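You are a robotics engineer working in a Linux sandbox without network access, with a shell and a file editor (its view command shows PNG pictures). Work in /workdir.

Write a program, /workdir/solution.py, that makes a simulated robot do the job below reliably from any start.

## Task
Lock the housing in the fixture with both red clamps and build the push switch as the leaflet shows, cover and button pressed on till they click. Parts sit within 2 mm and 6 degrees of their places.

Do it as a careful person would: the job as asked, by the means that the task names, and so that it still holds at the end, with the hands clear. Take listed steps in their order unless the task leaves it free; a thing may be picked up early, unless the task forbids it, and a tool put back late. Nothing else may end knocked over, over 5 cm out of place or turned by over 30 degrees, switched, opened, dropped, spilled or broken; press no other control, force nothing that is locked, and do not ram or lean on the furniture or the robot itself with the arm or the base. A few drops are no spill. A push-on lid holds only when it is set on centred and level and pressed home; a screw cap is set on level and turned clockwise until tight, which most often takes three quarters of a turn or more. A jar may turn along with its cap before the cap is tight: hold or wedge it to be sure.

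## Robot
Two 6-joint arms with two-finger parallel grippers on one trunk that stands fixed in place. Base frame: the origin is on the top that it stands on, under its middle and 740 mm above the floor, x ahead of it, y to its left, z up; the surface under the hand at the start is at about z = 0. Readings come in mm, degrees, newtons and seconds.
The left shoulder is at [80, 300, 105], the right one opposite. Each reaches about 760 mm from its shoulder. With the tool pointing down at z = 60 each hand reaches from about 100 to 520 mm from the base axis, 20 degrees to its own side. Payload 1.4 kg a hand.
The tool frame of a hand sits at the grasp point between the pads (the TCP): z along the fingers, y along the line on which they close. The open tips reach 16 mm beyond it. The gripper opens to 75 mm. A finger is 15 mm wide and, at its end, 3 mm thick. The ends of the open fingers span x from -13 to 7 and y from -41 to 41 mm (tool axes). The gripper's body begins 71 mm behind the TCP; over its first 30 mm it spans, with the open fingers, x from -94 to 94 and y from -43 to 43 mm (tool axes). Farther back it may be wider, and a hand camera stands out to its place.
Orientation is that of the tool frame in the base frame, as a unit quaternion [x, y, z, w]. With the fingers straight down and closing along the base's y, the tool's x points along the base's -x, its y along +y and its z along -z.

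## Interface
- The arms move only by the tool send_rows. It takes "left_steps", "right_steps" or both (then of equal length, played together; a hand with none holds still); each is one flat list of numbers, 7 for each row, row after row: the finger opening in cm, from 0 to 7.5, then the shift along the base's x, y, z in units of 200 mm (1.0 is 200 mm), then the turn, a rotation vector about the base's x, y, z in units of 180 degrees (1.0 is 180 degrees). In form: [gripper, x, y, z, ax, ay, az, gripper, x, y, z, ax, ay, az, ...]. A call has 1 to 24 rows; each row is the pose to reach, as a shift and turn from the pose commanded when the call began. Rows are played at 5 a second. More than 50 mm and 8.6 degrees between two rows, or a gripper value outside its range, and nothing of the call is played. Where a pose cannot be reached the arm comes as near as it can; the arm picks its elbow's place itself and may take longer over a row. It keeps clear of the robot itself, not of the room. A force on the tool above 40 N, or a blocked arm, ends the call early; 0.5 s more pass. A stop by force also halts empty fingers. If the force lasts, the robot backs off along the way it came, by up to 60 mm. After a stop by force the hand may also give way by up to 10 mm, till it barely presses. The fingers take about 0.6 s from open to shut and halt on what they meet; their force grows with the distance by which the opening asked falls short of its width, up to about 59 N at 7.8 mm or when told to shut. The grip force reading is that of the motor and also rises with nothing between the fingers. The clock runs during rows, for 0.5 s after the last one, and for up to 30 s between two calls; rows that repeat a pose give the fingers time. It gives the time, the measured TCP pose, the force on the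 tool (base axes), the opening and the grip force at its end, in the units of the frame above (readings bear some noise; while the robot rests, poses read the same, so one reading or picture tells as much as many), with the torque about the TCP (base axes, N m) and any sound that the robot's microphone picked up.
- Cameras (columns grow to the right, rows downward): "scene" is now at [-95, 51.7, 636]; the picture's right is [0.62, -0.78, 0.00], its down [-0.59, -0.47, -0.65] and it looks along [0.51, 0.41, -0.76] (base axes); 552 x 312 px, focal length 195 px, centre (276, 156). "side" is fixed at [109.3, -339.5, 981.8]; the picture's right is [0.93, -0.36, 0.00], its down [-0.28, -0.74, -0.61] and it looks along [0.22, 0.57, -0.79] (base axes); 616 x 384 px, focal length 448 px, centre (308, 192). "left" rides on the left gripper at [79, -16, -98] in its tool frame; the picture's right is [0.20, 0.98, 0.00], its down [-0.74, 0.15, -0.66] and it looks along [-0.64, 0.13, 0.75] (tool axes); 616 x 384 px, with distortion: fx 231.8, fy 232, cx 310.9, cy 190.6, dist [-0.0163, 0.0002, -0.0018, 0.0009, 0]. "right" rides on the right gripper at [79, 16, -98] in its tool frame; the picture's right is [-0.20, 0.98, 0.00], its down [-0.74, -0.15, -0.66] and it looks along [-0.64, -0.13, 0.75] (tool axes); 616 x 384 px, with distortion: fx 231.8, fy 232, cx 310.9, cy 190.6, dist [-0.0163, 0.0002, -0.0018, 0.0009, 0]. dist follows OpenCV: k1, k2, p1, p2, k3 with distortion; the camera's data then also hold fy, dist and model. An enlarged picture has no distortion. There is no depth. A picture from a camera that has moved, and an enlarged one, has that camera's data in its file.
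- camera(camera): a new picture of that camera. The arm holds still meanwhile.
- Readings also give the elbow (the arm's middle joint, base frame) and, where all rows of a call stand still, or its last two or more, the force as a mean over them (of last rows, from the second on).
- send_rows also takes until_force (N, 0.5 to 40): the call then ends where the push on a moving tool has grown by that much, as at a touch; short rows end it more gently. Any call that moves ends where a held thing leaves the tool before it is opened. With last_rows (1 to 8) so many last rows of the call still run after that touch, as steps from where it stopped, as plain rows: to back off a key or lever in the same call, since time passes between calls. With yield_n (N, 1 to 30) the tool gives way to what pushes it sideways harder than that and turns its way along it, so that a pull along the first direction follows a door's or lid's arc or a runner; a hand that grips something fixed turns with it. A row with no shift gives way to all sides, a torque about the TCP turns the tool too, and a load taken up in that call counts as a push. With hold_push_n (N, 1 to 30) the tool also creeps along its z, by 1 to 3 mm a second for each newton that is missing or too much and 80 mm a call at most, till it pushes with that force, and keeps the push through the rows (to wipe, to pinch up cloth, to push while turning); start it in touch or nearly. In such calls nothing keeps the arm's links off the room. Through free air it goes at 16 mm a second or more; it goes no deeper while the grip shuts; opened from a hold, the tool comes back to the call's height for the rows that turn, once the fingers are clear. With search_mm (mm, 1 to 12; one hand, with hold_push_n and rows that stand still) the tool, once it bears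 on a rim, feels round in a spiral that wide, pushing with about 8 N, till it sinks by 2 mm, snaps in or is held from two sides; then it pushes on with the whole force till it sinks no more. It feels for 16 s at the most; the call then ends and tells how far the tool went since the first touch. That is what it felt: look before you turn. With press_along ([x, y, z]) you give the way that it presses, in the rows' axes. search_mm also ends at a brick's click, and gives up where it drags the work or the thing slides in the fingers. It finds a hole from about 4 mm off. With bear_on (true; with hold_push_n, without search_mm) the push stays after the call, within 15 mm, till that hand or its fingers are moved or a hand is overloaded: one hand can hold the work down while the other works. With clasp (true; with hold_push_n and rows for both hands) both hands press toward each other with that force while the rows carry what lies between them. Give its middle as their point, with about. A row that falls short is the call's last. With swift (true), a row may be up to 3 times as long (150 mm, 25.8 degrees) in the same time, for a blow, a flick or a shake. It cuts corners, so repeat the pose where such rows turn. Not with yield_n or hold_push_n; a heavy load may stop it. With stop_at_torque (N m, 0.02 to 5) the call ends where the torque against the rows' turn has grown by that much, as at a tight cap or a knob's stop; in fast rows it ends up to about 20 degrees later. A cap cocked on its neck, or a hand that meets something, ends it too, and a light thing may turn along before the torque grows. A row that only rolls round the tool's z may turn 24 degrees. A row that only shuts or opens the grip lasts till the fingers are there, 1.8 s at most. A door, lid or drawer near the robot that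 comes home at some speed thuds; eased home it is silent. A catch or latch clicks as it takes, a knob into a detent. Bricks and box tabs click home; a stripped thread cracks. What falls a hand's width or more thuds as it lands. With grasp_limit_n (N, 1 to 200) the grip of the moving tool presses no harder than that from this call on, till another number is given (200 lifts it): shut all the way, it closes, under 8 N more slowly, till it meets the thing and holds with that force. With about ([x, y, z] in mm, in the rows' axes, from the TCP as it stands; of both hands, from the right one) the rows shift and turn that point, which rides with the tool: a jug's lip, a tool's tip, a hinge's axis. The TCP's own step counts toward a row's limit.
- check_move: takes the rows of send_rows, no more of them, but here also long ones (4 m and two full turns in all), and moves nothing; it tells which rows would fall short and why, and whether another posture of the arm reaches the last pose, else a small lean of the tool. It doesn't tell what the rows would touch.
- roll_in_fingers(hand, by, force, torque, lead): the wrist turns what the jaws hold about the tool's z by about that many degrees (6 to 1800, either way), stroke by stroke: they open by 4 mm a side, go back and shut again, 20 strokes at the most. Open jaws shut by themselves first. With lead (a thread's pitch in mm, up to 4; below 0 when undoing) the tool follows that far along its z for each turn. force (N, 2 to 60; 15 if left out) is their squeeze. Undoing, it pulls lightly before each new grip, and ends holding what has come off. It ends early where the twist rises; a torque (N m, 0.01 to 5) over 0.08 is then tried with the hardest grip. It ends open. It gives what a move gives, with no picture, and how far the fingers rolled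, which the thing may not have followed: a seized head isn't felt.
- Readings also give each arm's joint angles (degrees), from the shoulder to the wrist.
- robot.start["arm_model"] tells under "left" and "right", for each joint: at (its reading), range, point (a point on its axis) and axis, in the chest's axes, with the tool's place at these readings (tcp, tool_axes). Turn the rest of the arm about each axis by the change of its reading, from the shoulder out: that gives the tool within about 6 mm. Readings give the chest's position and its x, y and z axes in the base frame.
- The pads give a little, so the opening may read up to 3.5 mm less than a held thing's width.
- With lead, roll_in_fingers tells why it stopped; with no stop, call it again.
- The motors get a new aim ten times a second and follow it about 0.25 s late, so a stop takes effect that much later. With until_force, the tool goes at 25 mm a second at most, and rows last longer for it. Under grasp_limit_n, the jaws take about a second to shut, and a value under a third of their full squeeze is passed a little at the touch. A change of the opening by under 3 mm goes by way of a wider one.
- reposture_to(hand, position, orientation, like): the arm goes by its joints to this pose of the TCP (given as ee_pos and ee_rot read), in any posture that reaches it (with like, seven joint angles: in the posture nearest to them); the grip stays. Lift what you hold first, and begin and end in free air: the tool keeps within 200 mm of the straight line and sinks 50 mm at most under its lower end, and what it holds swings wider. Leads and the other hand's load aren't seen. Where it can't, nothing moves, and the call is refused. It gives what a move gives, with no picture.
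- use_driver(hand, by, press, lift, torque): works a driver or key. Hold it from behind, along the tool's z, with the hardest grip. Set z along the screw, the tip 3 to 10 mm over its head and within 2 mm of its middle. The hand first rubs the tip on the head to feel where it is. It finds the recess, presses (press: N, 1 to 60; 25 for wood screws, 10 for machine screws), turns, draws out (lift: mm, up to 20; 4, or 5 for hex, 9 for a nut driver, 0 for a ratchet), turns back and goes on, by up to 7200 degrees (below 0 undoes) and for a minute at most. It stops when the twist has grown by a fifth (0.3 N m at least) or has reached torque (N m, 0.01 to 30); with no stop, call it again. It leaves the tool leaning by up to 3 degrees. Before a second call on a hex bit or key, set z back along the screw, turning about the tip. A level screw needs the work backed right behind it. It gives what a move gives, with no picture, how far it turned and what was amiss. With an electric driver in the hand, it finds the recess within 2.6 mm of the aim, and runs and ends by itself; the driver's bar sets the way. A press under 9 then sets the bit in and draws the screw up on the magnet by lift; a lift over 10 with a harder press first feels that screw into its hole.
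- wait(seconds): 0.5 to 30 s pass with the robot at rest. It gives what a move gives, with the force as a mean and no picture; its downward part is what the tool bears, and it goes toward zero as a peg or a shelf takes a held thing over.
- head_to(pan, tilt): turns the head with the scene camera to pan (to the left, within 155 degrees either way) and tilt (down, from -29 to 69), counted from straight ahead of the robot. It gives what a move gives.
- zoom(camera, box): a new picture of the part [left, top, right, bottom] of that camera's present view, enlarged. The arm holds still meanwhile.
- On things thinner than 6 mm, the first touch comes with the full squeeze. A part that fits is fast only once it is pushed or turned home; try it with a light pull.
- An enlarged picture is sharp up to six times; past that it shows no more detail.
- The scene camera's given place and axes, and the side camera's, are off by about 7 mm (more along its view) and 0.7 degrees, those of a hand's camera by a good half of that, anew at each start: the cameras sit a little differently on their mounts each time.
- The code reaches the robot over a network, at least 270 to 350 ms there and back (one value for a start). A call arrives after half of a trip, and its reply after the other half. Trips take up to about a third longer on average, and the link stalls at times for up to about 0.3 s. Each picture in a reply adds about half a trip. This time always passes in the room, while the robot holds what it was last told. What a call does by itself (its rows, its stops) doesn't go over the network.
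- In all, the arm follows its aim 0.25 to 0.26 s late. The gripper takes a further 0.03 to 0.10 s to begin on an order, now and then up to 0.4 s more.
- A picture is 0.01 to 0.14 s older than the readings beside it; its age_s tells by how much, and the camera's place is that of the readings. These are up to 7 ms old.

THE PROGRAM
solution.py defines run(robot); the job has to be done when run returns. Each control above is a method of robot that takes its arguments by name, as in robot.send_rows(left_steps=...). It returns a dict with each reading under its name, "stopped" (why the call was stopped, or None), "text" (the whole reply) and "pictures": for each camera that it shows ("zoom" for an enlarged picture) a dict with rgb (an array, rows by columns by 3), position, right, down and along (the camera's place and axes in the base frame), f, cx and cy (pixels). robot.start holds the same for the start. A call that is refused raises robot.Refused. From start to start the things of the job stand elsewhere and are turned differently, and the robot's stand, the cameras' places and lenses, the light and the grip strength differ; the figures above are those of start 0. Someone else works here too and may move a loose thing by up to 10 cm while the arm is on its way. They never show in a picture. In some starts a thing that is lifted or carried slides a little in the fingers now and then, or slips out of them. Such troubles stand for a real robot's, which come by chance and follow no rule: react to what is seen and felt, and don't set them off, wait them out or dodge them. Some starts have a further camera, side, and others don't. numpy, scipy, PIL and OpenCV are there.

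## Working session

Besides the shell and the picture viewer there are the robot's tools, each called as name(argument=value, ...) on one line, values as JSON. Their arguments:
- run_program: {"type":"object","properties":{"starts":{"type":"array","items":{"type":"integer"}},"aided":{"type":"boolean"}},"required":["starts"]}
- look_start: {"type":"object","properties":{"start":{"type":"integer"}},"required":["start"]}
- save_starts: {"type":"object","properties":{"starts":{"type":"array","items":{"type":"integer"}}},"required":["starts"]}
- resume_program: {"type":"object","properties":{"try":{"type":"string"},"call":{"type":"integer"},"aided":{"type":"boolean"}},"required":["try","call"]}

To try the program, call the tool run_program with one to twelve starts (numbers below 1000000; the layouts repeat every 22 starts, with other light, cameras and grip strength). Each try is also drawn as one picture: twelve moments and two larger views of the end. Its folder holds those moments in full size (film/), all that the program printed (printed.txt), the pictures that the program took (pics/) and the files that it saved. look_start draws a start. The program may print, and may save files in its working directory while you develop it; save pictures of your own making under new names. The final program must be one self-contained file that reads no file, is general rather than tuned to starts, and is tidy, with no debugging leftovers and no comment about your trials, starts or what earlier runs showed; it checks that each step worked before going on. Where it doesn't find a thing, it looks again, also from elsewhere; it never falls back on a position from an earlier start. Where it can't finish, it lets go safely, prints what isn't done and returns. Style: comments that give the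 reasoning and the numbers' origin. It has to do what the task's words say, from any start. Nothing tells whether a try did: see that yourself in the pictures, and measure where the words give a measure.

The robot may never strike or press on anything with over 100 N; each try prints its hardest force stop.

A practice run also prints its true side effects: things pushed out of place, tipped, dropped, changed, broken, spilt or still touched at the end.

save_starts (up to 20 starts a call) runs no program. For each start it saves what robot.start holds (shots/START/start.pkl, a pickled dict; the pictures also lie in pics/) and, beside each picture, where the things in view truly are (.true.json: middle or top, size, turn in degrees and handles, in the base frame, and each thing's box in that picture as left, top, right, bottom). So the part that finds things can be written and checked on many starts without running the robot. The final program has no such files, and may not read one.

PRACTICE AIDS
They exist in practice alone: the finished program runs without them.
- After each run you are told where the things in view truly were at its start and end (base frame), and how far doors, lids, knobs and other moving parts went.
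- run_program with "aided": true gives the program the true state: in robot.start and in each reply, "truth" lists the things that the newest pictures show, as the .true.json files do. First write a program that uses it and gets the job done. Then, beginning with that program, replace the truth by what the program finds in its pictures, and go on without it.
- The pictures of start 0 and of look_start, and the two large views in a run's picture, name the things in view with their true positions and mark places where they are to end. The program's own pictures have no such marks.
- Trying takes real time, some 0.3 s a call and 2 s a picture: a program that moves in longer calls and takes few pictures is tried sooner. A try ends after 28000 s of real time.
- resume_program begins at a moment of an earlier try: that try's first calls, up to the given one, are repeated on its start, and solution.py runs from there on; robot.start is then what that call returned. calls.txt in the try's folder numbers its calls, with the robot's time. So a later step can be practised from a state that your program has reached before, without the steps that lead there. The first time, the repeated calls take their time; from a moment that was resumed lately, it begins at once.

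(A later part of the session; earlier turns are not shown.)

```bash
cd /workdir && cat parts/10_geom.py parts/20_shape.py parts/25_body.py parts/30_models.py
```

```text
from collections import namedtuple
from itertools import product

import cv2
import numpy as np
from scipy import ndimage
from scipy.sparse import csgraph
from scipy.spatial import ConvexHull
from scipy.spatial.transform import Rotation


# ======================================================================================
# Rigid transforms.  Millimetres and degrees throughout; a twist is [shift, rotation vector].
# ======================================================================================

def rot_x(degrees):
    c, s = np.cos(np.radians(degrees)), np.sin(np.radians(degrees))
    return np.array([[1, 0, 0], [0, c, -s], [0, s, c]])


def rot_y(degrees):
    c, s = np.cos(np.radians(degrees)), np.sin(np.radians(degrees))
    return np.array([[c, 0, s], [0, 1, 0], [-s, 0, c]])


def rot_z(degrees):
    c, s = np.cos(np.radians(degrees)), np.sin(np.radians(degrees))
    return np.array([[c, -s, 0], [s, c, 0], [0, 0, 1]])


def pose(R=None, p=(0, 0, 0)):
    T = np.eye(4)
    if R is not None:
        T[:3, :3] = R
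    T[:3, 3] = p
    return T


def shift(x=0.0, y=0.0, z=0.0):
    return pose(None, (x, y, z))


def upright(x, y, yaw, z=0.0):
    return pose(rot_z(yaw), (x, y, z))


def inv(T):
    return pose(T[:3, :3].T, -T[:3, :3].T @ T[:3, 3])


def apply(T, points):
    return np.asarray(points, float) @ T[:3, :3].T + T[:3, 3]


def from_twist(x):
    return pose(cv2.Rodrigues(np.radians(np.asarray(x[3:], float)))[0], x[:3])


def to_twist(T):
    return np.r_[T[:3, 3], Rotation.from_matrix(T[:3, :3]).as_rotvec(degrees=True)]


def adjoint(T):
    """Matrix that carries a small twist from the frame T into T's parent frame."""
    R, (x, y, z) = T[:3, :3], T[:3, 3]
    A = np.zeros((6, 6))
    A[:3, :3] = A[3:, 3:] = R
    A[:3, 3:] = np.radians(np.array([[0, -z, y], [z, 0, -x], [-y, x, 0]]) @ R)
    return A


def spread(*sigmas):
    """Covariance of independent errors."""
    return np.diag(np.square(np.array(sigmas, float)))


def yaw_of(T):
    return np.degrees(np.arctan2(T[1, 0], T[0, 0]))


def tilt_of(T):
    return np.degrees(np.arccos(np.clip(T[2, 2], -1, 1)))


def wrap(degrees, period=360):
    return (degrees + period / 2) % period - period / 2


def unit(v):
    return v / (np.linalg.norm(v, axis=-1, keepdims=True) + 1e-12)


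def norm(v):
    return float(np.linalg.norm(v))


def off_segment(points, a, b):
    """Distance of points from the straight piece between a and b."""
    points, along = points - a, np.subtract(b, a)
    t = np.clip((points * along).sum(-1, keepdims=True) / np.square(along).sum(-1, keepdims=True), 0, 1)
    return np.linalg.norm(points - t * along, axis=-1)


# ======================================================================================
# Wire-frame shapes
# ======================================================================================

def box(width, depth, corner=0.01, key=None):
    """Outline of a box with cut corners, as its distance from the middle every 45 degrees.
    The larger key cut lies at the corner (-x, -y)."""
    a, b = width / 2, depth / 2
    slant = (a + b - corner) / np.sqrt(2)
    keyed = slant if key is None else (a + b - key) / np.sqrt(2)
    return np.array([a, slant, b, slant, a, keyed, b, slant])


def disc(radius, sides=24):
    return np.full(sides, float(radius))


class Solid:
    """A convex body, given by its corners and its bounding planes."""

    def __init__(self, corners, planes):
        self.corners, self.planes = corners, planes
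        self.middle = (corners.min(0) + corners.max(0)) / 2
        self.radius = np.linalg.norm(corners - self.middle, axis=1).max()

    def moved(self, T):
        normals = self.planes[:, :3] @ T[:3, :3].T
        return Solid(apply(T, self.corners), np.c_[normals, self.planes[:, 3] + normals @ T[:3, 3]])

    def grown(self, margin):
        return Solid(self.corners, self.planes + (0, 0, 0, margin))

    def distance(self, points):
        """Never more than the true distance, so it errs on the safe side."""
        return (points @ self.planes[:, :3].T - self.planes[:, 3]).max(-1)

    def hides(self, points, eye):
        """Which of the points lie behind or inside the body, seen from the eye."""
        start = points @ self.planes[:, :3].T - self.planes[:, 3]
        rate = (self.planes[:, :3] @ eye - self.planes[:, 3]) - start
        t = -start / np.where(np.abs(rate) < 1e-9, 1e-9, rate)
        enter = np.where(rate < 0, t, 0).max(1)
        leave = np.where(rate >= 0, t, 1).min(1)
        return np.maximum(enter, 0) < np.minimum(leave, 1)


def hidden(points, eye, solids):
    """Which of the points are hidden by any of the bodies.  Only rays that pass near one are traced."""
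    result = np.zeros(len(points), bool)
    if len(solids) and len(points):
        toward = np.array([solid.middle for solid in solids]) - eye
        tangent = np.square(toward).sum(1) - np.square([solid.radius for solid in solids])
        near = toward @ unit(points - eye).T > np.where(tangent > 0, np.sqrt(np.abs(tangent)), -np.inf)[:, None]
        for k in np.flatnonzero(near.any(1)):
            result[near[k]] |= solids[k].hides(points[near[k]], eye)
    return result


def hull(points):
    points = np.array(points, float)
    planes = np.unique(np.round(ConvexHull(points).equations, 6), axis=0)
    return Solid(points, planes * [1, 1, 1, -1])


def block(xs, ys, zs):
    return hull([(x, y, z) for x in xs for y in ys for z in zs])


class Shape:
    """The edges of a thing as sample points, each with its direction and the normals of the two
    faces that meet there, plus the convex bodies that can hide them."""

    def __init__(self, step):
        self.step = step
        self.samples = np.zeros((0, 15))
        self.solids = []

    def edge(self, a, b, normal_a, normal_b, outline_only=False, sunk=0.0):
        length = norm(b - a)
        if length < 0.15:
            return
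        n = int(np.ceil(length / self.step))
        t = (np.arange(n)[:, None] + 0.5) / n
        rest = np.array([*(b - a) / length, *normal_a, *normal_b, outline_only, sunk, length / n])
        self.samples = np.vstack([self.samples, np.hstack([a + t * (b - a), np.tile(rest, (n, 1))])])

    def sweep(self, outline, profile, at, sunk=0.0):
        """Sweep a profile of (height, inset) points round an outline.  The profile runs so that
        the material lies to its inner side: up an outer wall, inward over a top, down a pocket."""
        angles = np.radians(360 * np.arange(len(outline)) / len(outline))
        out = np.c_[np.cos(angles), np.sin(angles), 0 * angles]
        side = np.c_[-np.sin(angles), np.cos(angles), 0 * angles]
        rings = []
        for z, inset in profile:
            d = outline - inset
            along = (np.roll(d, -1) - d * np.cos(angles[1])) / np.sin(angles[1])
            rings.append(apply(at, out * d[:, None] + side * along[:, None] + [0, 0, z]))
        normals = [unit(out * (z1 - z0) + [0, 0, i1 - i0]) @ at[:3, :3].T
                   for (z0, i0), (z1, i1) in zip(profile, profile[1:])]
        for j in range(1, len(profile) - 1):
            # A bevel is lit much like the top beside it, so their common edge shows only as an outline.
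            slopes = sorted(n[0] @ at[:3, 2] for n in normals[j - 1:j + 1])
            faint = 0.5 < slopes[0] < 0.9
            for k in range(len(outline)):
                a, b = rings[j][k - 1], rings[j][k]
                if (b - a) @ at[:3, :3] @ side[k] > 0:
                    self.edge(a, b, normals[j - 1][k], normals[j][k], faint, sunk)
                if profile[j + 1][0] - profile[j][0] > 3:
                    self.edge(b, rings[j + 1][k], normals[j][k], normals[j][(k + 1) % len(outline)],
                              outline_only=len(outline) > 8)
        return rings

    def body(self, outline, bottom, top, bevel=0.0, foot=0.0, at=np.eye(4)):
        """An upright prism; bevel and foot are the 45 degree cuts round its top and bottom."""
        profile = [(bottom, foot + 1), (bottom, foot)] + [(bottom + foot, 0)] * bool(foot)
        profile += [(top - bevel, 0)] * bool(bevel) + [(top, bevel), (top, bevel + 1)]
        self.solids.append(hull(np.concatenate(self.sweep(outline, profile, at)[1:-1])))

    def mark(self, outline, at):
        """An outline on a flat face: a screw, an inlay or the rim of a hole."""
        self.sweep(outline, [(0, -1), (0, 0), (0, 1)], at)

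    def pocket(self, outline, lead_in, at):
        """The rim of a pocket with a 45 degree lead-in."""
        self.sweep(outline, [(0, -lead_in - 1), (0, -lead_in), (-lead_in, 0), (-lead_in - 1, 0)], at, sunk=4.0)

    def slab(self, corners, thickness):
        """A flat convex piece, given by the corners of its face, anticlockwise as seen from outside."""
        corners = np.array(corners, float)
        normal = unit(np.cross(corners[1] - corners[0], corners[2] - corners[1]))
        for a, b in zip(corners, np.roll(corners, -1, 0)):
            side = unit(np.cross(b - a, normal))
            self.edge(a, b, side, normal)
            self.edge(a - thickness * normal, b - thickness * normal, side, -normal, outline_only=True)
        self.solids.append(hull(np.r_[corners, corners - thickness * normal]))

    def visible(self, eye, T=np.eye(4), others=()):
        """Mask of the samples seen from the eye, with the shape at T among other bodies."""
        s, own_eye = self.samples, apply(inv(T), eye)
        ray = unit(own_eye - s[:, :3])
        facing_a, facing_b = (ray * s[:, 6:9]).sum(1), (ray * s[:, 9:12]).sum(1)
        seen = np.where(s[:, 12] > 0, facing_a * facing_b < 0, np.maximum(facing_a, facing_b) > 0.03)
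        lifted = s[:, :3] + ray * (0.6 + s[:, 13:14])
        seen[seen] = ~hidden(lifted[seen], own_eye, self.solids)
        seen[seen] = ~hidden(apply(T, lifted[seen]), eye, others)
        return seen

    def thinned(self, count):
        shape = Shape(self.step)
        shape.samples, shape.solids = self.samples[::1 + len(self.samples) // count], self.solids
        return shape

    @property
    def corners(self):
        return np.concatenate([solid.corners for solid in self.solids])

# ======================================================================================
# The robot's build.  Lengths are those of robot.start["arm_model"]; joints count from the upright
# upper arm, the level forearm and the hand that points straight down.
# ======================================================================================

SIDES = {"left": 1, "right": -1}
OTHER = {"left": "right", "right": "left"}
UPPER_ARM, FOREARM, WRIST = 264.0, (245.0, 60.0), 74.0
TOOL_OFFSET = np.array([44.0, 0.0, 166.3])          # from the wrist to the TCP, in tool axes
DOWN = np.diag([-1.0, 1.0, -1.0])
JOINT_AXES = (2, 1, 1, 1, 0, 2)
# The ranges less 2 degrees; shoulder and elbow also keep the arm well away from its singular postures.
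JOINT_LOW = np.array([-148, -52, -67, -178, -88, -118.0])
JOINT_HIGH = np.array([148, 118, 85, -2, 88, 118.0])
FOLDED = np.array([0, -44, 22, -22, 0, 0.0])        # the hand is then 220 mm up, close to its shoulder
TIP = 15.4                                          # the fingertips lie this far beyond the TCP
FULL_OPENING = 75.0


def shoulder(side):
    return np.array([60.0, 300.0 * SIDES[side], 105.0])


def link_frames(side, joints):
    """Frames of the six links and of the tool, for one set of joint angles or an array of them."""
    angles = np.radians(np.asarray(joints, float))
    origins = (shoulder(side), (20, 0, 0), (0, 0, UPPER_ARM), (FOREARM[0], 0, FOREARM[1]), (0, 0, -WRIST), (0, 0, 0))
    frames, T = [], np.eye(4)
    for j, (axis, origin) in enumerate(zip(JOINT_AXES, origins)):
        a, b = (axis + 1) % 3, (axis + 2) % 3
        step = np.tile(pose(None, origin), angles.shape[:-1] + (1, 1))
        step[..., a, a] = step[..., b, b] = np.cos(angles[..., j])
        step[..., b, a] = np.sin(angles[..., j])
        step[..., a, b] = -step[..., b, a]
        T = T @ step
        frames.append(T)
    return frames + [T @ pose(DOWN, DOWN @ TOOL_OFFSET)]


def tool_frame(side, joints):
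    return link_frames(side, joints)[-1]


def joints_at(side, T):
    """Joint angles (elbow up) for one tool pose or an array of them; NaN where it is too far."""
    R = T[..., :3, :3]
    w = T[..., :3, 3] - R @ TOOL_OFFSET - shoulder(side)
    heading = np.arctan2(w[..., 1], w[..., 0])
    c, s = np.cos(heading)[..., None], np.sin(heading)[..., None]
    M = R @ DOWN
    ahead, aside = c * M[..., 0, :] + s * M[..., 1, :], c * M[..., 1, :] - s * M[..., 0, :]
    pitch = np.arctan2(ahead[..., 2], M[..., 2, 2])
    r = np.hypot(w[..., 0], w[..., 1]) + WRIST * np.sin(pitch) - 20
    z = w[..., 2] + WRIST * np.cos(pitch)
    span, fore = np.hypot(r, z), np.hypot(*FOREARM)
    with np.errstate(invalid="ignore"):
        lean = np.pi / 2 - np.arctan2(z, r) - np.arccos((span ** 2 + UPPER_ARM ** 2 - fore ** 2) / (2 * span * UPPER_ARM))
        elbow = (np.pi / 2 + np.arctan2(FOREARM[1], FOREARM[0])
                 - np.arccos((UPPER_ARM ** 2 + fore ** 2 - span ** 2) / (2 * UPPER_ARM * fore)))
    return np.degrees(np.stack([heading, lean, elbow, pitch - lean - elbow, np.arcsin(np.clip(-aside[..., 2], -1, 1)),
                                np.arctan2(aside[..., 0], aside[..., 1])], -1))


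def joint_room(joints):
    """Degrees left to the nearest end of a joint."""
    return np.nan_to_num(np.minimum(joints - JOINT_LOW, JOINT_HIGH - joints).min(-1), nan=-99)


# Cross-sections of a finger as (z, x of its back edge, thickness); its straight edge lies at x = 6.
FINGER = ((TIP, -6, 2.8), (-10, -26, 7.3), (-22, -42, 12.5), (-52, -95, 27))


def finger_section(section, opening, finger):
    z, back, thickness = section
    return [(x, finger * (opening / 2 + t), z) for x in (6, back) for t in (0, thickness)]


def finger_solids(opening):
    return [hull(finger_section(a, opening, finger) + finger_section(b, opening, finger))
            for finger in (-1, 1) for a, b in zip(FINGER, FINGER[1:])]


def finger_shape(opening):
    """The edges near the fingertips that a hand camera sees as an outline."""
    shape = Shape(1.0)
    for finger in (-1, 1):
        cap, tip, kink, front, heel, back = (np.array([x, finger * (opening / 2 + t), z]) for x, t, z in (
            (6.45, 0.94, 14.43), (5.87, 2.82, 15.06), (5.96, 7.14, -9.24), (6, 0, 15.35), (-5.9, 0, 15.2), (-26, 0, -10.46)))
        for a, b, normal in ((cap, tip, (1, 0, 0)), (tip, kink, (1, 0, 0)),
                             (front, heel, (0, -finger, 0)), (heel, back, (0, -finger, 0))):
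            shape.edge(a, b, normal, normal)
    return shape


def camera_corners(camera):
    """The hand camera is a 28 mm cube behind its lens."""
    return apply(camera, [(x, y, z) for x in (-14, 14) for y in (-14, 14) for z in (-28, 0)])


def hand_balls(opening, camera):
    """The hand as balls (x, y, z, radius) in the tool frame; they lie closest at the fingertips."""
    zs, backs, thicknesses = np.array(FINGER)[::-1].T
    points = []
    for z in (TIP, 12, 8, 3, -3, -10, -20, -31, -42, -52):
        back, thickness = np.interp(z, zs, backs), np.interp(z, zs, thicknesses)
        for x in np.linspace(back, 6, 3 if z > -15 else 5):
            points += [(x, finger * (opening / 2 + t), z) for finger in (-1, 1) for t in (0, thickness)]
    rail = max(50, opening / 2 + 33)
    points += [(x, y, z) for x in (-98, -46, 6) for y in (-rail, 0, rail) for z in (-55, -85)]
    points += list(camera_corners(camera))
    balls = [(*p, 0) for p in points] + [(x, camera[1, 3] * (x + 44) / 123, -115, 9) for x in (0, 25, 50)]
    balls = np.array(balls + [(-44, 0, z, 34) for z in (-110, -140, -166, -200, -240)])
    balls[:, 3] += 0.05 * np.maximum(np.linalg.norm(balls[:, :3] - (0, 0, TIP), axis=1) - 30, 0)    # for 3 degrees of error
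    return balls


def carried(frames, balls):
    """The middles of balls that ride with each of some frames."""
    return np.einsum("nij,mj->nmi", frames[:, :3, :3], balls[:, :3]) + frames[:, None, :3, 3]


# Balls round the forearm, in its own frame.
FOREARM_BALLS = np.array([(0, 0, 0, 48)] + [(x, 0, 60, 42) for x in (45, 95, 145, 195, 245)], float)


def arm_solids(side, joints, opening, camera):
    """One arm as convex bodies, as it hides things and stands in the other arm's way."""
    _, upper, fore, wrist, _, _, tool = link_frames(side, joints)
    rail = max(50, opening / 2 + 33)
    hand = finger_solids(opening) + [block((-98, 8), (-rail, rail), (-90, -52)), block((-78, -10), (-34, 34), (-200, -85)),
                                     block((-20, 85), sorted((0, 1.4 * camera[1, 3])), (-124, -106)), hull(camera_corners(camera))]
    return [solid.moved(tool) for solid in hand] + [
        block((-36, 36), (-38, 38), (-30, UPPER_ARM + 36)).moved(upper),
        block((-36, 275), (-38, 38), (15, 98)).moved(fore), block((-42, 70), (-42, 42), (-120, 30)).moved(wrist)]


def column(x, y, radius, bottom, top):
    turns = np.radians(np.arange(0, 360, 30))
    return hull([(x + radius * np.cos(a), y + radius * np.sin(a), z) for a in turns for z in (bottom, top)])


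# The pole that leans back from the origin up to the head, and the arms' bases with their plates.
STAND = [column(0, 0, 52, 0, 14), column(0, 0, 44, 0, 60),
         hull(np.r_[column(0, 0, 24, 0, 1).corners, column(-140, 0, 24, 450, 451).corners]),
         *[column(65, y, 50, 0, 142) for y in (-300, 300)], *[block((23, 97), (y - 101, y + 101), (0, 4)) for y in (-300, 300)]]
# The robot refuses to bring a hand into these capsules (two ends and a radius).
# They were measured with check_move and are right to about 10 mm.
GUARDS = [((0, 0, 0), (0, 0, 35), 54), ((0, 0, 0), (-140, 0, 450), 34), *[((70, y - 78, 40), (70, y + 78, 40), 38) for y in (-300, 300)]]
UPPER_ARM_GUARD = 42
# ======================================================================================
# The things of the job.  Sizes were measured in close pictures of the hand cameras.
# Each frame has its origin under the middle of the thing.  In the built switch all are turned like
# the fixture: x from the left clamp to the right one, y to the back, where the teal sensor sits.
# ======================================================================================

NEST_FLOOR, NEST_TOP = 62.0, 68.7       # heights of the fixture's nest
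HOUSING_TOP = 22.0
CLAMP_PIVOT = 83.0                      # from the middle of the nest


def clamp_pose(end, angle):
    """Pose in the fixture of the left (end -1) or right (+1) clamp; it is open at 0 and shut at 90."""
    return upright(end * CLAMP_PIVOT, 0, -end * angle)


def clamp_shape():
    shape = Shape(1.5)
    shape.body(box(7.8, 29.6, 2), 78, 100.2, bevel=1.2, at=shift(y=-0.9))
    nose = [(-7.9, 9.8), (-7.9, -9.9), (-4.95, -26.7), (4.95, -26.7), (7.9, -9.9), (7.9, 9.8)]
    shape.slab([(x, y, 78) for x, y in nose], 6.0)
    return shape


def fixture_shape():
    shape = Shape(4.0)
    shape.body(box(330, 122, 8), 0, 12.2, bevel=0.5)
    shape.body(box(208, 104, 10), 50, 61.7, bevel=0.5)
    shape.body(box(146.5, 76, 6), 61.7, NEST_TOP, bevel=0.5)
    shape.pocket(box(132.8, 56.8, key=12.2), 1.5, shift(z=NEST_TOP))
    shape.body(box(32, 12, 2), 66.7, 78.7, bevel=1.5, at=shift(-30, 45))
    for y in (-1, 1):
        for x in (-1, 0, 1):
            shape.mark(disc(2.1, 12), shift(45 * x, 33.45 * y, 68.9))
        for x in (-1, 1):
            shape.mark(disc(4.05, 12), shift(92 * x, 40 * y, 62.3))
            shape.mark(disc(5, 12), shift(153 * x, 49.5 * y, 12.7))
    # Uprights, motor and cable get no edges; they only hide things and stand in the way.
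    for inner, outer in ((-104, -122), (104, 126)):
        shape.solids.append(hull([(x, y * half, z) for x in (inner, outer) for y in (-1, 1)
                                  for half, z in ((47, 0), (22, 67))]))
    shape.solids += [block((-104, 104), (-38, 38), (0, 50)), block((-182, -122), (-21, 21), (18, 61)),
                     block((-172, -143), (21, 84), (24, 56)), block((-166, -150), (84, 119), (0, 46))]
    return shape


def plates_shape():
    """The arms' base plates, in the base frame.  They are the landmarks for the head camera."""
    shape = Shape(2.5)
    for y in (-300, 300):
        shape.body(box(70, 200, 5), 0, 2, at=shift(60, y))
        for x, along in product((40, 80), (-90, -50, 50, 90)):
            shape.mark(disc(3.2, 12), shift(x, y + along, 1))
    return shape


def leaflet_shape():
    """An A3 sheet that leans back over its own foot."""
    shape = Shape(14.0)
    shape.slab([(-210, -96, 3), (210, -96, 3), (210, 51, 265), (-210, 51, 265)], 2.0)
    shape.slab([(-210, -96, 2), (210, -96, 2), (210, 96, 2), (-210, 96, 2)], 2.0)
    return shape


def housing_shape():
    shape = Shape(2.5)
    shape.body(box(132, 56, 2, key=12), 0, 8, bevel=0.5, foot=0.8)
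    shape.body(box(104, 56, 2), 8, 16, bevel=0.5)
    shape.body(box(98, 50.3), 16, HOUSING_TOP, bevel=1.0)
    shape.pocket(box(26.8, 29.8, key=6.2), 1.0, shift(0, -7, HOUSING_TOP))
    shape.pocket(disc(6.4), 1.0, shift(0, 17, HOUSING_TOP))
    for x in (-1, 1):
        shape.pocket(box(22.8, 29.8, key=6.2), 1.0, shift(34 * x, -7, HOUSING_TOP))
        shape.pocket(box(22.8, 9.8), 1.0, shift(34 * x, 17, HOUSING_TOP))
        shape.mark(disc(2.65, 12), shift(59 * x, 18, 8.4))
    return shape


def contact_shape():
    shape = Shape(1.3)
    shape.body(box(26, 29, 0.7, key=6), 0, 25, bevel=0.6, foot=1.0)
    shape.body(disc(3.5, 16), 25, 39, bevel=0.5)
    for x in (-1, 1):
        shape.mark(box(5, 14), shift(9.5 * x, 2, 25.05))
    return shape


def terminal_shape():
    shape = Shape(1.3)
    shape.body(box(22, 29, 0.7, key=6), 0, 25, bevel=0.5, foot=1.1)
    for y in (-8, 0, 8):
        shape.mark(disc(3.05, 16), shift(2.1, y, 25))
    return shape


def cord_grip_shape():
    shape = Shape(1.2)
    shape.body(box(22, 9, 0.8), 0, 23.5, bevel=0.5, foot=1.0)
    for end in (-1, 1):
        shape.mark(disc(2.44, 12), shift(7.5 * end, 0, 24))
        shape.mark(disc(3.1, 16), pose(rot_x(90 * end), (0, -4.55 * end, 16.8)))
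    return shape


def lamp_shape():
    shape = Shape(1.2)
    shape.body(disc(6), 0, 16, foot=1.0)
    shape.body(disc(5.8), 16, 32, bevel=2.0)
    return shape


def cover_shape():
    shape = Shape(2.2)
    shape.body(box(104, 56, 2), 0, 19, bevel=0.5)
    shape.mark(disc(7.05), shift(0, 17, 19))
    shape.mark(disc(4.7), shift(0, -7, 19))
    return shape


def button_shape():
    shape = Shape(1.5)
    shape.body(disc(12), 0, 15, bevel=1.6, foot=1.0)
    return shape


def lattice(xs, ys, zs):
    return np.array([(x, y, z) for x in np.linspace(*xs, 4) for y in np.linspace(*ys, 3) for z in zs], float)


class Kind:
    """What is known of a kind of thing.  Its tint (mean and spread of log red/green, log blue/green
    and log green, each less the bench's) shows at the coloured points; it looks the same after a
    turn by its period (0 if it is round); the grain (mm) is the step of a first, coarse search;
    the size is that of the block by which it is gripped."""

    def __init__(self, shape, tint, spreads, coloured, period, grain, size=None):
        self.shape, self.sketch = shape, shape.thinned(250)
        self.tint, self.spreads, self.coloured = tint, spreads, coloured
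        self.period, self.grain, self.size = period, grain, size
        self.corners = shape.corners[ConvexHull(shape.corners).vertices]
        self.radius = np.hypot(*self.corners[:, :2].T).max()

    def rests(self):
        """Its poses on a level surface: upright first, then on its sides and upside down."""
        turns = [np.eye(3), rot_x(90), rot_x(180)] + [rot_y(90)] * (self.period > 0)
        turns += [rot_x(-90), rot_y(-90)] * (self.period == 360)
        body = self.shape.solids[0].middle
        return [pose(R, (*-(R @ body)[:2], -(self.corners @ R.T)[:, 2].min())) for R in turns]


WHITE, RED = (0.14, -0.16, 0.55), (1.0, -0.12, -0.6)
SHEET = np.array([(x, -96 + 147 * t, 3 + 262 * t) for x in np.linspace(-195, 195, 7) for t in np.linspace(0.05, 0.95, 6)])
KINDS = {
    "fixture": Kind(fixture_shape(), (-0.95, -0.18, 0.17), (0.3, 0.08, 0.5), lattice((-40, -20), (43, 47), [76]), 360, 8),
    "leaflet": Kind(leaflet_shape(), WHITE, (0.05, 0.05, 0.5), SHEET, 360, 16),
    "clamp": Kind(clamp_shape(), RED, (0.3, 0.12, 0.5), lattice((-2, 2), (-12, 12), [83, 95]), 360, 2),
    "housing": Kind(housing_shape(), (0.12, -0.09, 0.1), (0.05, 0.05, 0.5), lattice((-56, 56), (-24, 24), [7]), 360, 3, (132, 56, 16)),
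    "contact unit": Kind(contact_shape(), (0.11, -0.09, -0.8), (0.08, 0.09, 0.4), lattice((-9, 9), (-11, 11), [4, 14]), 360, 2, (26, 29, 25)),
    "orange terminal": Kind(terminal_shape(), (0.8, -0.6, -0.35), (0.17, 0.17, 0.5), lattice((-8, 8), (-11, 11), [4, 20]), 360, 2, (22, 29, 25)),
    "green terminal": Kind(terminal_shape(), (-0.47, -0.6, -0.05), (0.15, 0.15, 0.5), lattice((-8, 8), (-11, 11), [4, 20]), 360, 2, (22, 29, 25)),
    "cord grip": Kind(cord_grip_shape(), (0.14, -0.14, 0.3), (0.05, 0.05, 0.35), lattice((-8, 8), (-2, 2), [4, 20]), 180, 1.5, (22, 9, 23.5)),
    "lamp": Kind(lamp_shape(), (0.48, -1.05, 0.15), (0.14, 0.35, 0.4), lattice((-2, 2), (-2, 2), [21, 28]), 0, 1.5, (11.6, 11.6, 32)),
    "cover": Kind(cover_shape(), WHITE, (0.05, 0.05, 0.3), lattice((-46, 46), (-23, 23), [4, 15]), 360, 3, (104, 56, 19)),
    "button": Kind(button_shape(), RED, (0.3, 0.12, 0.5), lattice((-7, 7), (-6, 6), [4, 11]), 0, 2, (24, 24, 14)),
}
```

```bash
cd /workdir && cat parts/40_fit.py parts/45_search.py parts/50_belief.py
```

```text
# ======================================================================================
# Fitting shapes to pictures
# ======================================================================================

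def sample_image(image, uv):
    """Bilinear look-up at an array of pixel positions of any shape."""
    flat = np.asarray(uv, np.float32).reshape(-1, 2)
    padded = np.resize(flat, (-(-len(flat) // 1024) * 1024, 2)).reshape(-1, 1024, 2)
    values = cv2.remap(image, padded, None, cv2.INTER_LINEAR, borderMode=cv2.BORDER_REPLICATE)
    return values.reshape(padded.shape[0] * 1024, -1)[:len(flat)].reshape(uv.shape[:-1] + image.shape[2:])


class View:
    """A picture without distortion, and the camera's pose T in the frame that we work in."""

    def __init__(self, picture):
        self.f, self.centre = float(picture["f"]), np.array([picture["cx"], picture["cy"]], float)
        rgb = np.ascontiguousarray(picture["rgb"][..., :3])
        if "dist" in picture:
            (cx, cy), fy = self.centre, picture["fy"]
            rgb = cv2.undistort(rgb, np.array([[self.f, 0, cx], [0, fy, cy], [0, 0, 1]]),
                                np.array(picture["dist"], float), None,
                                np.array([[self.f, 0, cx], [0, self.f, cy], [0, 0, 1]]))
        self.centre -= 0.5          # the given centre counts from the first pixel's corner
        self.rgb = rgb
        self.smooth = cv2.GaussianBlur(rgb.astype(np.float32), (0, 0), 0.7)
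        self.size = np.array(rgb.shape[1::-1])
        axes = np.array([picture["right"], picture["down"], picture["along"]], float).T
        self.given = pose(Rotation.from_matrix(axes).as_matrix(), picture["position"])
        self.T = self.given

    @property
    def eye(self):
        return self.T[:3, 3]

    def pixels(self, in_camera):
        return self.centre + self.f * in_camera[..., :2] / np.maximum(in_camera[..., 2:], 1.0)

    def project(self, points):
        return self.pixels(apply(inv(self.T), points))

    def inside(self, uv, border=2):
        return ((uv > border) & (uv < self.size - 1 - border)).all(-1)

    def on_plane(self, uv, z):
        """Where the rays through these pixels meet the level plane at height z."""
        xy = (np.asarray(uv, float) - self.centre) / self.f
        ray = np.concatenate([xy, np.ones_like(xy[..., :1])], -1) @ self.T[:3, :3].T
        return self.eye + ray * ((z - self.eye[2]) / np.minimum(ray[..., 2:], -1e-3))

    def edges_of(self, shape, T, seen):
        """For the chosen samples of a shape at T: pixel, unit normal in the picture, the normal
        shift per twist of the shape, and the length that each stands for, in pixels."""
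        M = inv(self.T) @ T
        s = shape.samples[seen]
        P, D = apply(M, s[:, :3]), s[:, 3:6] @ M[:3, :3].T
        z = np.maximum(P[:, 2:], 1.0)
        tangent = self.f * (D[:, :2] - P[:, :2] / z * D[:, 2:]) / z
        normal = unit(tangent[:, ::-1] * [-1, 1])
        gradient = (self.f / z * np.c_[normal, -(normal * P[:, :2] / z).sum(1)]) @ M[:3, :3]
        jacobian = np.c_[gradient, np.radians(np.cross(s[:, :3], gradient))]
        return self.pixels(P), normal, jacobian, np.linalg.norm(tangent, axis=1) * s[:, 14]

    def nearest_edges(self, uv, normal, scale):
        """Search along each normal.  Gives the mean offset of the picture's edges there, weighted by
        their contrast and by a bell of the given width, and how sure (0 to 1) that there is one."""
        reach = int(np.ceil(3 * scale)) + 2
        t = np.arange(-reach - 1, reach + 2, dtype=float)
        line = uv[:, None] + t[:, None] * normal[:, None]
        aside = 1.2 * normal[:, None, ::-1] * [1, -1]
        profile = sum(sample_image(self.smooth, line + k * aside) for k in (-1, 0, 1)) / 3
        slope = np.linalg.norm(profile[:, 2:] - profile[:, :-2], axis=2)
        left, mid, right = slope[:, :-2], slope[:, 1:-1], slope[:, 2:]
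        where = t[2:-2] + np.clip(0.5 * (right - left) / np.maximum(2 * mid - left - right, 1e-6), -0.5, 0.5)
        contrast = np.maximum(mid - 3, 0) / (profile[:, 2:-2].mean(2) + 40)     # 3 grey levels are grain
        peak = (mid >= left) & (mid > right) & (mid > 0.4 * ndimage.maximum_filter1d(mid, 9))   # no halos
        strength = peak * contrast ** 2 / (contrast ** 2 + 0.07 ** 2)
        weight = strength * np.exp(-0.5 * (where / scale) ** 2)
        total = weight.sum(1)
        return (weight * where).sum(1) / (total + 1e-9), np.minimum(total, 1.0)


class Fit:
    """A fitted pose T, the information that the pictures alone gave on it, the share of the
    shape's visible edges that were found (support) and their length in pixels.  The merit is the
    support, less a little for the surprise: the squared sigmas that it lies from the expected pose."""

    def __init__(self, T, information, pull, support, length, surprise):
        self.T, self.information, self.pull = T, information, pull
        self.support, self.length, self.merit = support, length, support - 0.003 * surprise


def seen_samples(view, shape, T, others):
    return shape.visible(view.eye, T, others) & view.inside(view.project(apply(T, shape.samples[:, :3])), 3)


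def fit_shape(views, shape, expected, covariance, others=(), start=None, capture=1.5):
    """Move the shape until its edges lie on those of the pictures.  It is drawn toward the expected
    pose by the covariance (of a twist in its own frame); the search narrows from capture (mm)
    to under a pixel."""
    T = expected if start is None else start
    prior = np.linalg.inv(covariance)
    for stage in (0, 0, 0.15, 0.3, 0.45, 0.6, 0.7, 0.8, 0.9, 1, 1, 1, 1):
        information, pull, found, length = np.zeros((6, 6)), np.zeros(6), 0.0, 1e-9
        for view in views:
            seen = seen_samples(view, shape, T, others)
            if seen.sum() < 3:
                continue
            wide = np.clip(capture * view.f / norm(view.eye - T[:3, 3]), 1.0, 14.0)
            scale = wide ** (1 - stage) * 0.8 ** stage
            uv, normal, J, span = view.edges_of(shape, T, seen)
            offset, sure = view.nearest_edges(uv, normal, scale)
            # Errors along an edge are alike, so 25 pixels of it count as one measurement.
            w = sure * span / 25 / (0.5 * scale) ** 2
            information += J.T @ (J * w[:, None])
            pull += J.T @ (w * offset)
            found, length = found + sure @ span, length + span.sum()
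        step = np.linalg.solve(information + prior, pull - prior @ to_twist(inv(expected) @ T))
        T = T @ from_twist(step)
    offset = to_twist(inv(expected) @ T)
    return Fit(T, information, pull - information @ step, found / length, length, offset @ prior @ offset)

# ======================================================================================
# Searching pictures
# ======================================================================================

BENCH_TINT = np.array([-0.16, 0.16])        # log red/green and log blue/green of the blue bench top


class Search:
    """Finds things on a level surface in one view: their colour suggests places, a coarse
    comparison of edges and colours gives the turn, and the fit has the last word."""

    def __init__(self, view, others):
        self.view, self.others, self.fields, self.maps = view, others, {}, {}
        log = np.log(view.smooth + 8)
        tint = np.dstack([log[..., 0] - log[..., 1], log[..., 2] - log[..., 1], log[..., 1]])
        # The bench is the reference for colour, which takes out the light and the camera's cast.
        sparse = tint[::4, ::4].reshape(-1, 3)
        bench = sparse[np.linalg.norm(sparse[:, :2] - BENCH_TINT, axis=1) < 0.11]
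        self.tint = tint - np.float32(np.median(bench, 0) if len(bench) > 200 else [*BENCH_TINT, 4.9])
        self.bench = self.likeness((0, 0, -0.2), (0.04, 0.04, 0.6))

    def likeness(self, tint, spreads):
        d = (self.tint - np.float32(tint)) / np.float32(spreads)
        return np.exp(-np.square(np.einsum("ijk,ijk->ij", d, d) / 9))      # flat-topped, ends at 3 spreads

    def colour(self, kind):
        if kind not in self.maps:
            self.maps[kind] = self.likeness(kind.tint, kind.spreads) * (1 - self.bench)
        return self.maps[kind]

    def ridges(self, pixels):
        """Edges as vectors at twice their normal's angle, spread over about so many pixels."""
        level = max(0, int(round(2 * np.log2(pixels))))
        if level not in self.fields:
            blur = 0.6 * 2 ** (level / 2)
            log = np.log(cv2.GaussianBlur(self.view.smooth, (0, 0), blur) + 30)
            gx, gy = (cv2.Sobel(log, cv2.CV_32F, *order, scale=blur / 8) for order in ((1, 0), (0, 1)))
            xx, yy, xy = (np.einsum("ijk,ijk->ij", a, b) for a, b in ((gx, gx), (gy, gy), (gx, gy)))
            self.fields[level] = np.dstack([xx - yy, 2 * xy]) / (xx + yy + 0.04 ** 2)[..., None]
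        return self.fields[level]

    def in_sight(self, points):
        seen = self.view.inside(self.view.project(points))
        seen[seen] = ~hidden(points[seen], self.view.eye, self.others)
        return seen

    def patches(self, kind, height, middle, reach, allowed):
        """Middles of the patches of the kind's colour that have bench round them, the best first.
        They are sought at this height, within reach of a middle, where the test allows."""
        step = 1.5 * kind.grain
        xs = np.arange(-reach, reach + step, step)
        points = np.stack(np.broadcast_arrays(middle[0] + xs[:, None], middle[1] + xs, height), -1)
        uv = self.view.project(points)
        value = sample_image(self.colour(kind), uv)
        strong = value > 0.2
        strong[strong] = allowed(points[strong]) & self.in_sight(points[strong])
        size = max(1, np.ptp(kind.coloured[:, 0]) / 5 / step)
        value = ndimage.gaussian_filter(value * strong, size)
        bench = ndimage.uniform_filter(sample_image(self.bench, uv) * self.view.inside(uv), int(3.5 * kind.radius / step))
        peaks = np.argwhere((value == ndimage.maximum_filter(value, int(4 * size + 3))) & (value > 0.1) & (bench > 0.1))
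        return [points[i, j] for i, j in sorted(peaks, key=lambda ij: -(value * np.minimum(bench, 0.6))[tuple(ij)])]

    def slide(self, kind, T, reach):
        """Try the thing at T and on a level grid round it.  Gives the best score (up to 1) and pose."""
        view, shape = self.view, kind.sketch
        seen = seen_samples(view, shape, T, self.others)
        if seen.sum() < 6:
            return 0.0, T
        _, normal, _, span = view.edges_of(shape, T, seen)
        steps = kind.grain * np.arange(-np.ceil(reach / kind.grain), np.ceil(reach / kind.grain) + 1)
        moves = np.stack(np.broadcast_arrays(steps[:, None], steps, 0), -1).reshape(-1, 1, 3)

        def under(image, points):
            return sample_image(image, view.pixels(apply(inv(view.T), points) + moves @ view.T[:3, :3]))

        pixels = kind.grain * view.f / norm(view.eye - T[:3, 3])
        doubled = np.c_[normal[:, 0] ** 2 - normal[:, 1] ** 2, 2 * normal[:, 0] * normal[:, 1]]
        edges = (under(self.ridges(pixels), apply(T, shape.samples[seen, :3])) * doubled).sum(2) @ span / span.sum()
        score = 0.5 * edges
        # Its own colour should show inside it, and the bench round its outline; what is hidden counts half.
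        inside = apply(T, kind.coloured)
        outline = cv2.convexHull(view.project(apply(T, kind.corners)).astype(np.float32))[:, 0]
        outline = np.concatenate([outline + t * (np.roll(outline, 1, 0) - outline) for t in (0.25, 0.75)])
        around = view.on_plane(outline + 2.5 * pixels * unit(outline - outline.mean(0)), 0)
        for weight, image, points in ((0.3, self.colour(kind), inside), (0.2, self.bench, around)):
            score += weight * np.where(self.in_sight(points), under(image, points), 0.5).mean(1)
        best = np.argmax(score)
        return score[best], shift(*moves[best, 0]) @ T

    def locate(self, kind, place, reach, rests, covariance, turns=None):
        """Best fit of a thing whose colour is near this place, in any of these rests, and at any turn
        unless their range is given."""
        step = min(20, np.degrees(1.5 * kind.grain / kind.radius))
        trials = []
        for k, rest in enumerate(rests):
            first, last = turns or (0, kind.period if tilt_of(rest) < 1 else 360)
            for yaw in np.linspace(first, last, max(1, int((last - first) / step)), endpoint=False):
                T = upright(0, 0, yaw) @ rest
                T = shift(*(place - apply(T, kind.coloured).mean(0))[:2]) @ T
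                trials.append((*self.slide(kind, T, reach), k, yaw))
        trials.sort(key=lambda trial: -trial[0])
        fits, tried = [], []
        for score, T, k, yaw in trials:
            if len(fits) < 4 and score > 0.8 * trials[0][0] > 0.36 and all(k != j or abs(wrap(yaw - y)) > 35 for j, y in tried):
                tried.append((k, yaw))
                fit = fit_shape([self.view], kind.shape, T, covariance(T), self.others, capture=kind.grain)
                fit.score = self.slide(kind, fit.T, 0)[0]
                fit.guess, fit.quality = T, fit.support + fit.score
                fits.append(fit)
        fits.sort(key=lambda fit: -fit.quality)
        if fits:
            fits[0].margin = fits[0].quality - max([f.quality for f in fits[1:] if norm(to_twist(inv(f.T) @ fits[0].T)[3:]) > 20] + [0])
        return fits[0] if fits else None
# ======================================================================================
# What the robot believes.  One Kalman filter holds the arms' errors, the cameras' mounts and the
# poses of all things, so each picture both places what it shows and calibrates the arm that took it.
# ======================================================================================

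# Rough masses of the links as (link, middle of mass, kg); only the pattern of their moments counts.
MASSES = ((1, (0, 0, 130), 1.2), (2, (130, 0, 50), 0.9), (3, (20, 0, -50), 0.4), (4, (0, 0, -20), 0.4), (5, (-10, 0, -70), 0.7))
DRIFT = spread(1.8, 1.8, 1.8, 0.5, 0.5, 0.5)        # what offsets and sag leave unexplained at the tool


def error_terms(side, joints):
    """True less read joint angles are this matrix times the arm's errors: an offset for each joint,
    and a sag in proportion to the moment of gravity (N m) for the second to fifth."""
    frames = link_frames(side, joints)
    terms = np.tile(np.eye(6, 10), np.shape(joints)[:-1] + (1, 1))
    for j in range(1, 5):
        axis = frames[j][..., :3, JOINT_AXES[j]]
        for link, middle, mass in MASSES[j - 1:]:
            lever = (frames[link] @ (*middle, 1))[..., :3] - frames[j][..., :3, 3]
            terms[..., j, 5 + j] += 0.00981 * mass * (lever[..., 0] * axis[..., 1] - lever[..., 1] * axis[..., 0])
    return terms


def level_spread(T, along, up, lean, turn):
    """Covariance, in its own frame, of a thing at T whose errors are told in level axes."""
    A = adjoint(inv(pose(T[:3, :3])))
    return A @ spread(along, along, up, lean, lean, turn) @ A.T


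class Belief:
    """A tree of frames.  Each has a pose in its parent and an uncertain twist in its own axes."""

    def __init__(self):
        self.P = np.zeros((0, 0))
        self.rows, self.value, self.parent = {}, {}, {}
        self.read = {}          # each arm's joint angles as read, and the head's pose as given

    def put(self, name, value, covariance, parent=None):
        if name not in self.rows:
            self.rows[name] = slice(len(self.P), len(self.P) + len(covariance))
            self.P = np.pad(self.P, (0, len(covariance)))
        rows = self.rows[name]
        self.P[rows] = self.P[:, rows] = 0
        self.P[rows, rows] = covariance
        self.value[name], self.parent[name] = value, parent

    def add_arm(self, side, joints, camera):
        self.read[side] = joints
        self.put(side, np.zeros(10), spread(1.2, 1.8, 1.8, 2.5, 2, 2, 0.15, 0.3, 0.5, 0.5))
        self.put(side + " tool", np.eye(4), DRIFT, side)
        self.put(side + " camera", camera, spread(3, 3, 4, 0.4, 0.4, 0.4), side + " tool")

    def loosen(self, name, covariance):
        self.P[self.rows[name], self.rows[name]] += covariance

    def arm_moved(self, side, joints):
        """The drift of one posture tells little of another 60 degrees away, and each move adds to it."""
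        travel = norm(joints - self.read[side])
        keep = np.exp(-travel / 60 - 0.01 * min(travel, 1))
        self.read[side], name = joints, side + " tool"
        self.value[name] = from_twist(keep * to_twist(self.value[name]))
        self.P[self.rows[name]] *= keep
        self.P[:, self.rows[name]] *= keep
        self.loosen(name, (1 - keep ** 2) * DRIFT)

    def bias(self, side, joints):
        return error_terms(side, joints) @ self.value[side]

    def frame(self, name):
        """Pose in the base frame, and how its twist depends on the filter's state."""
        J = np.zeros((6, len(self.P)))
        if name in (None, "head"):
            return self.read.get(name, np.eye(4)), J
        if name in SIDES:
            terms = error_terms(name, self.read[name])
            *links, T = link_frames(name, self.read[name] + terms @ self.value[name])
            turns = np.array([adjoint(inv(T) @ link)[:, 3 + axis] for link, axis in zip(links, JOINT_AXES)])
            J[:, self.rows[name]] = turns.T @ terms
            return T, J
        T, J = self.frame(self.parent[name])
        J = adjoint(inv(self.value[name])) @ J
        J[:, self.rows[name]] = np.eye(6)
        return T @ self.value[name], J

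    def pose(self, name):
        return self.frame(name)[0]

    def relative(self, origin, name):
        (A, JA), (B, JB) = self.frame(origin), self.frame(name)
        T = inv(A) @ B
        return T, JB - adjoint(inv(T)) @ JA

    def doubt(self, origin, name):
        """Covariance of a frame's twist as seen from another."""
        J = self.relative(origin, name)[1]
        return J @ self.P @ J.T

    def attach(self, name, parent):
        """From now on the frame rides with another parent."""
        self.value[name], J = self.relative(parent, name)
        self.parent[name] = parent
        A = np.eye(len(self.P))
        A[self.rows[name]] = J
        self.P = A @ self.P @ A.T

    def observe(self, origin, name, T, information, pull, floor):
        """Take in that a frame lies at T (base frame) if the origin is where it is believed to be.
        The floor is the covariance of the error that no amount of information removes."""
        J = self.relative(origin, name)[1]
        pull = pull + information @ to_twist(inv(self.pose(name)) @ T)
        gain = self.P @ J.T @ np.linalg.inv(np.eye(6) + information @ (J @ self.P @ J.T + floor))
        change = gain @ pull
        self.P -= gain @ information @ J @ self.P
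        self.P = (self.P + self.P.T) / 2
        for key, rows in self.rows.items():
            self.value[key] = self.value[key] + change[rows] if key in SIDES else self.value[key] @ from_twist(change[rows])
```

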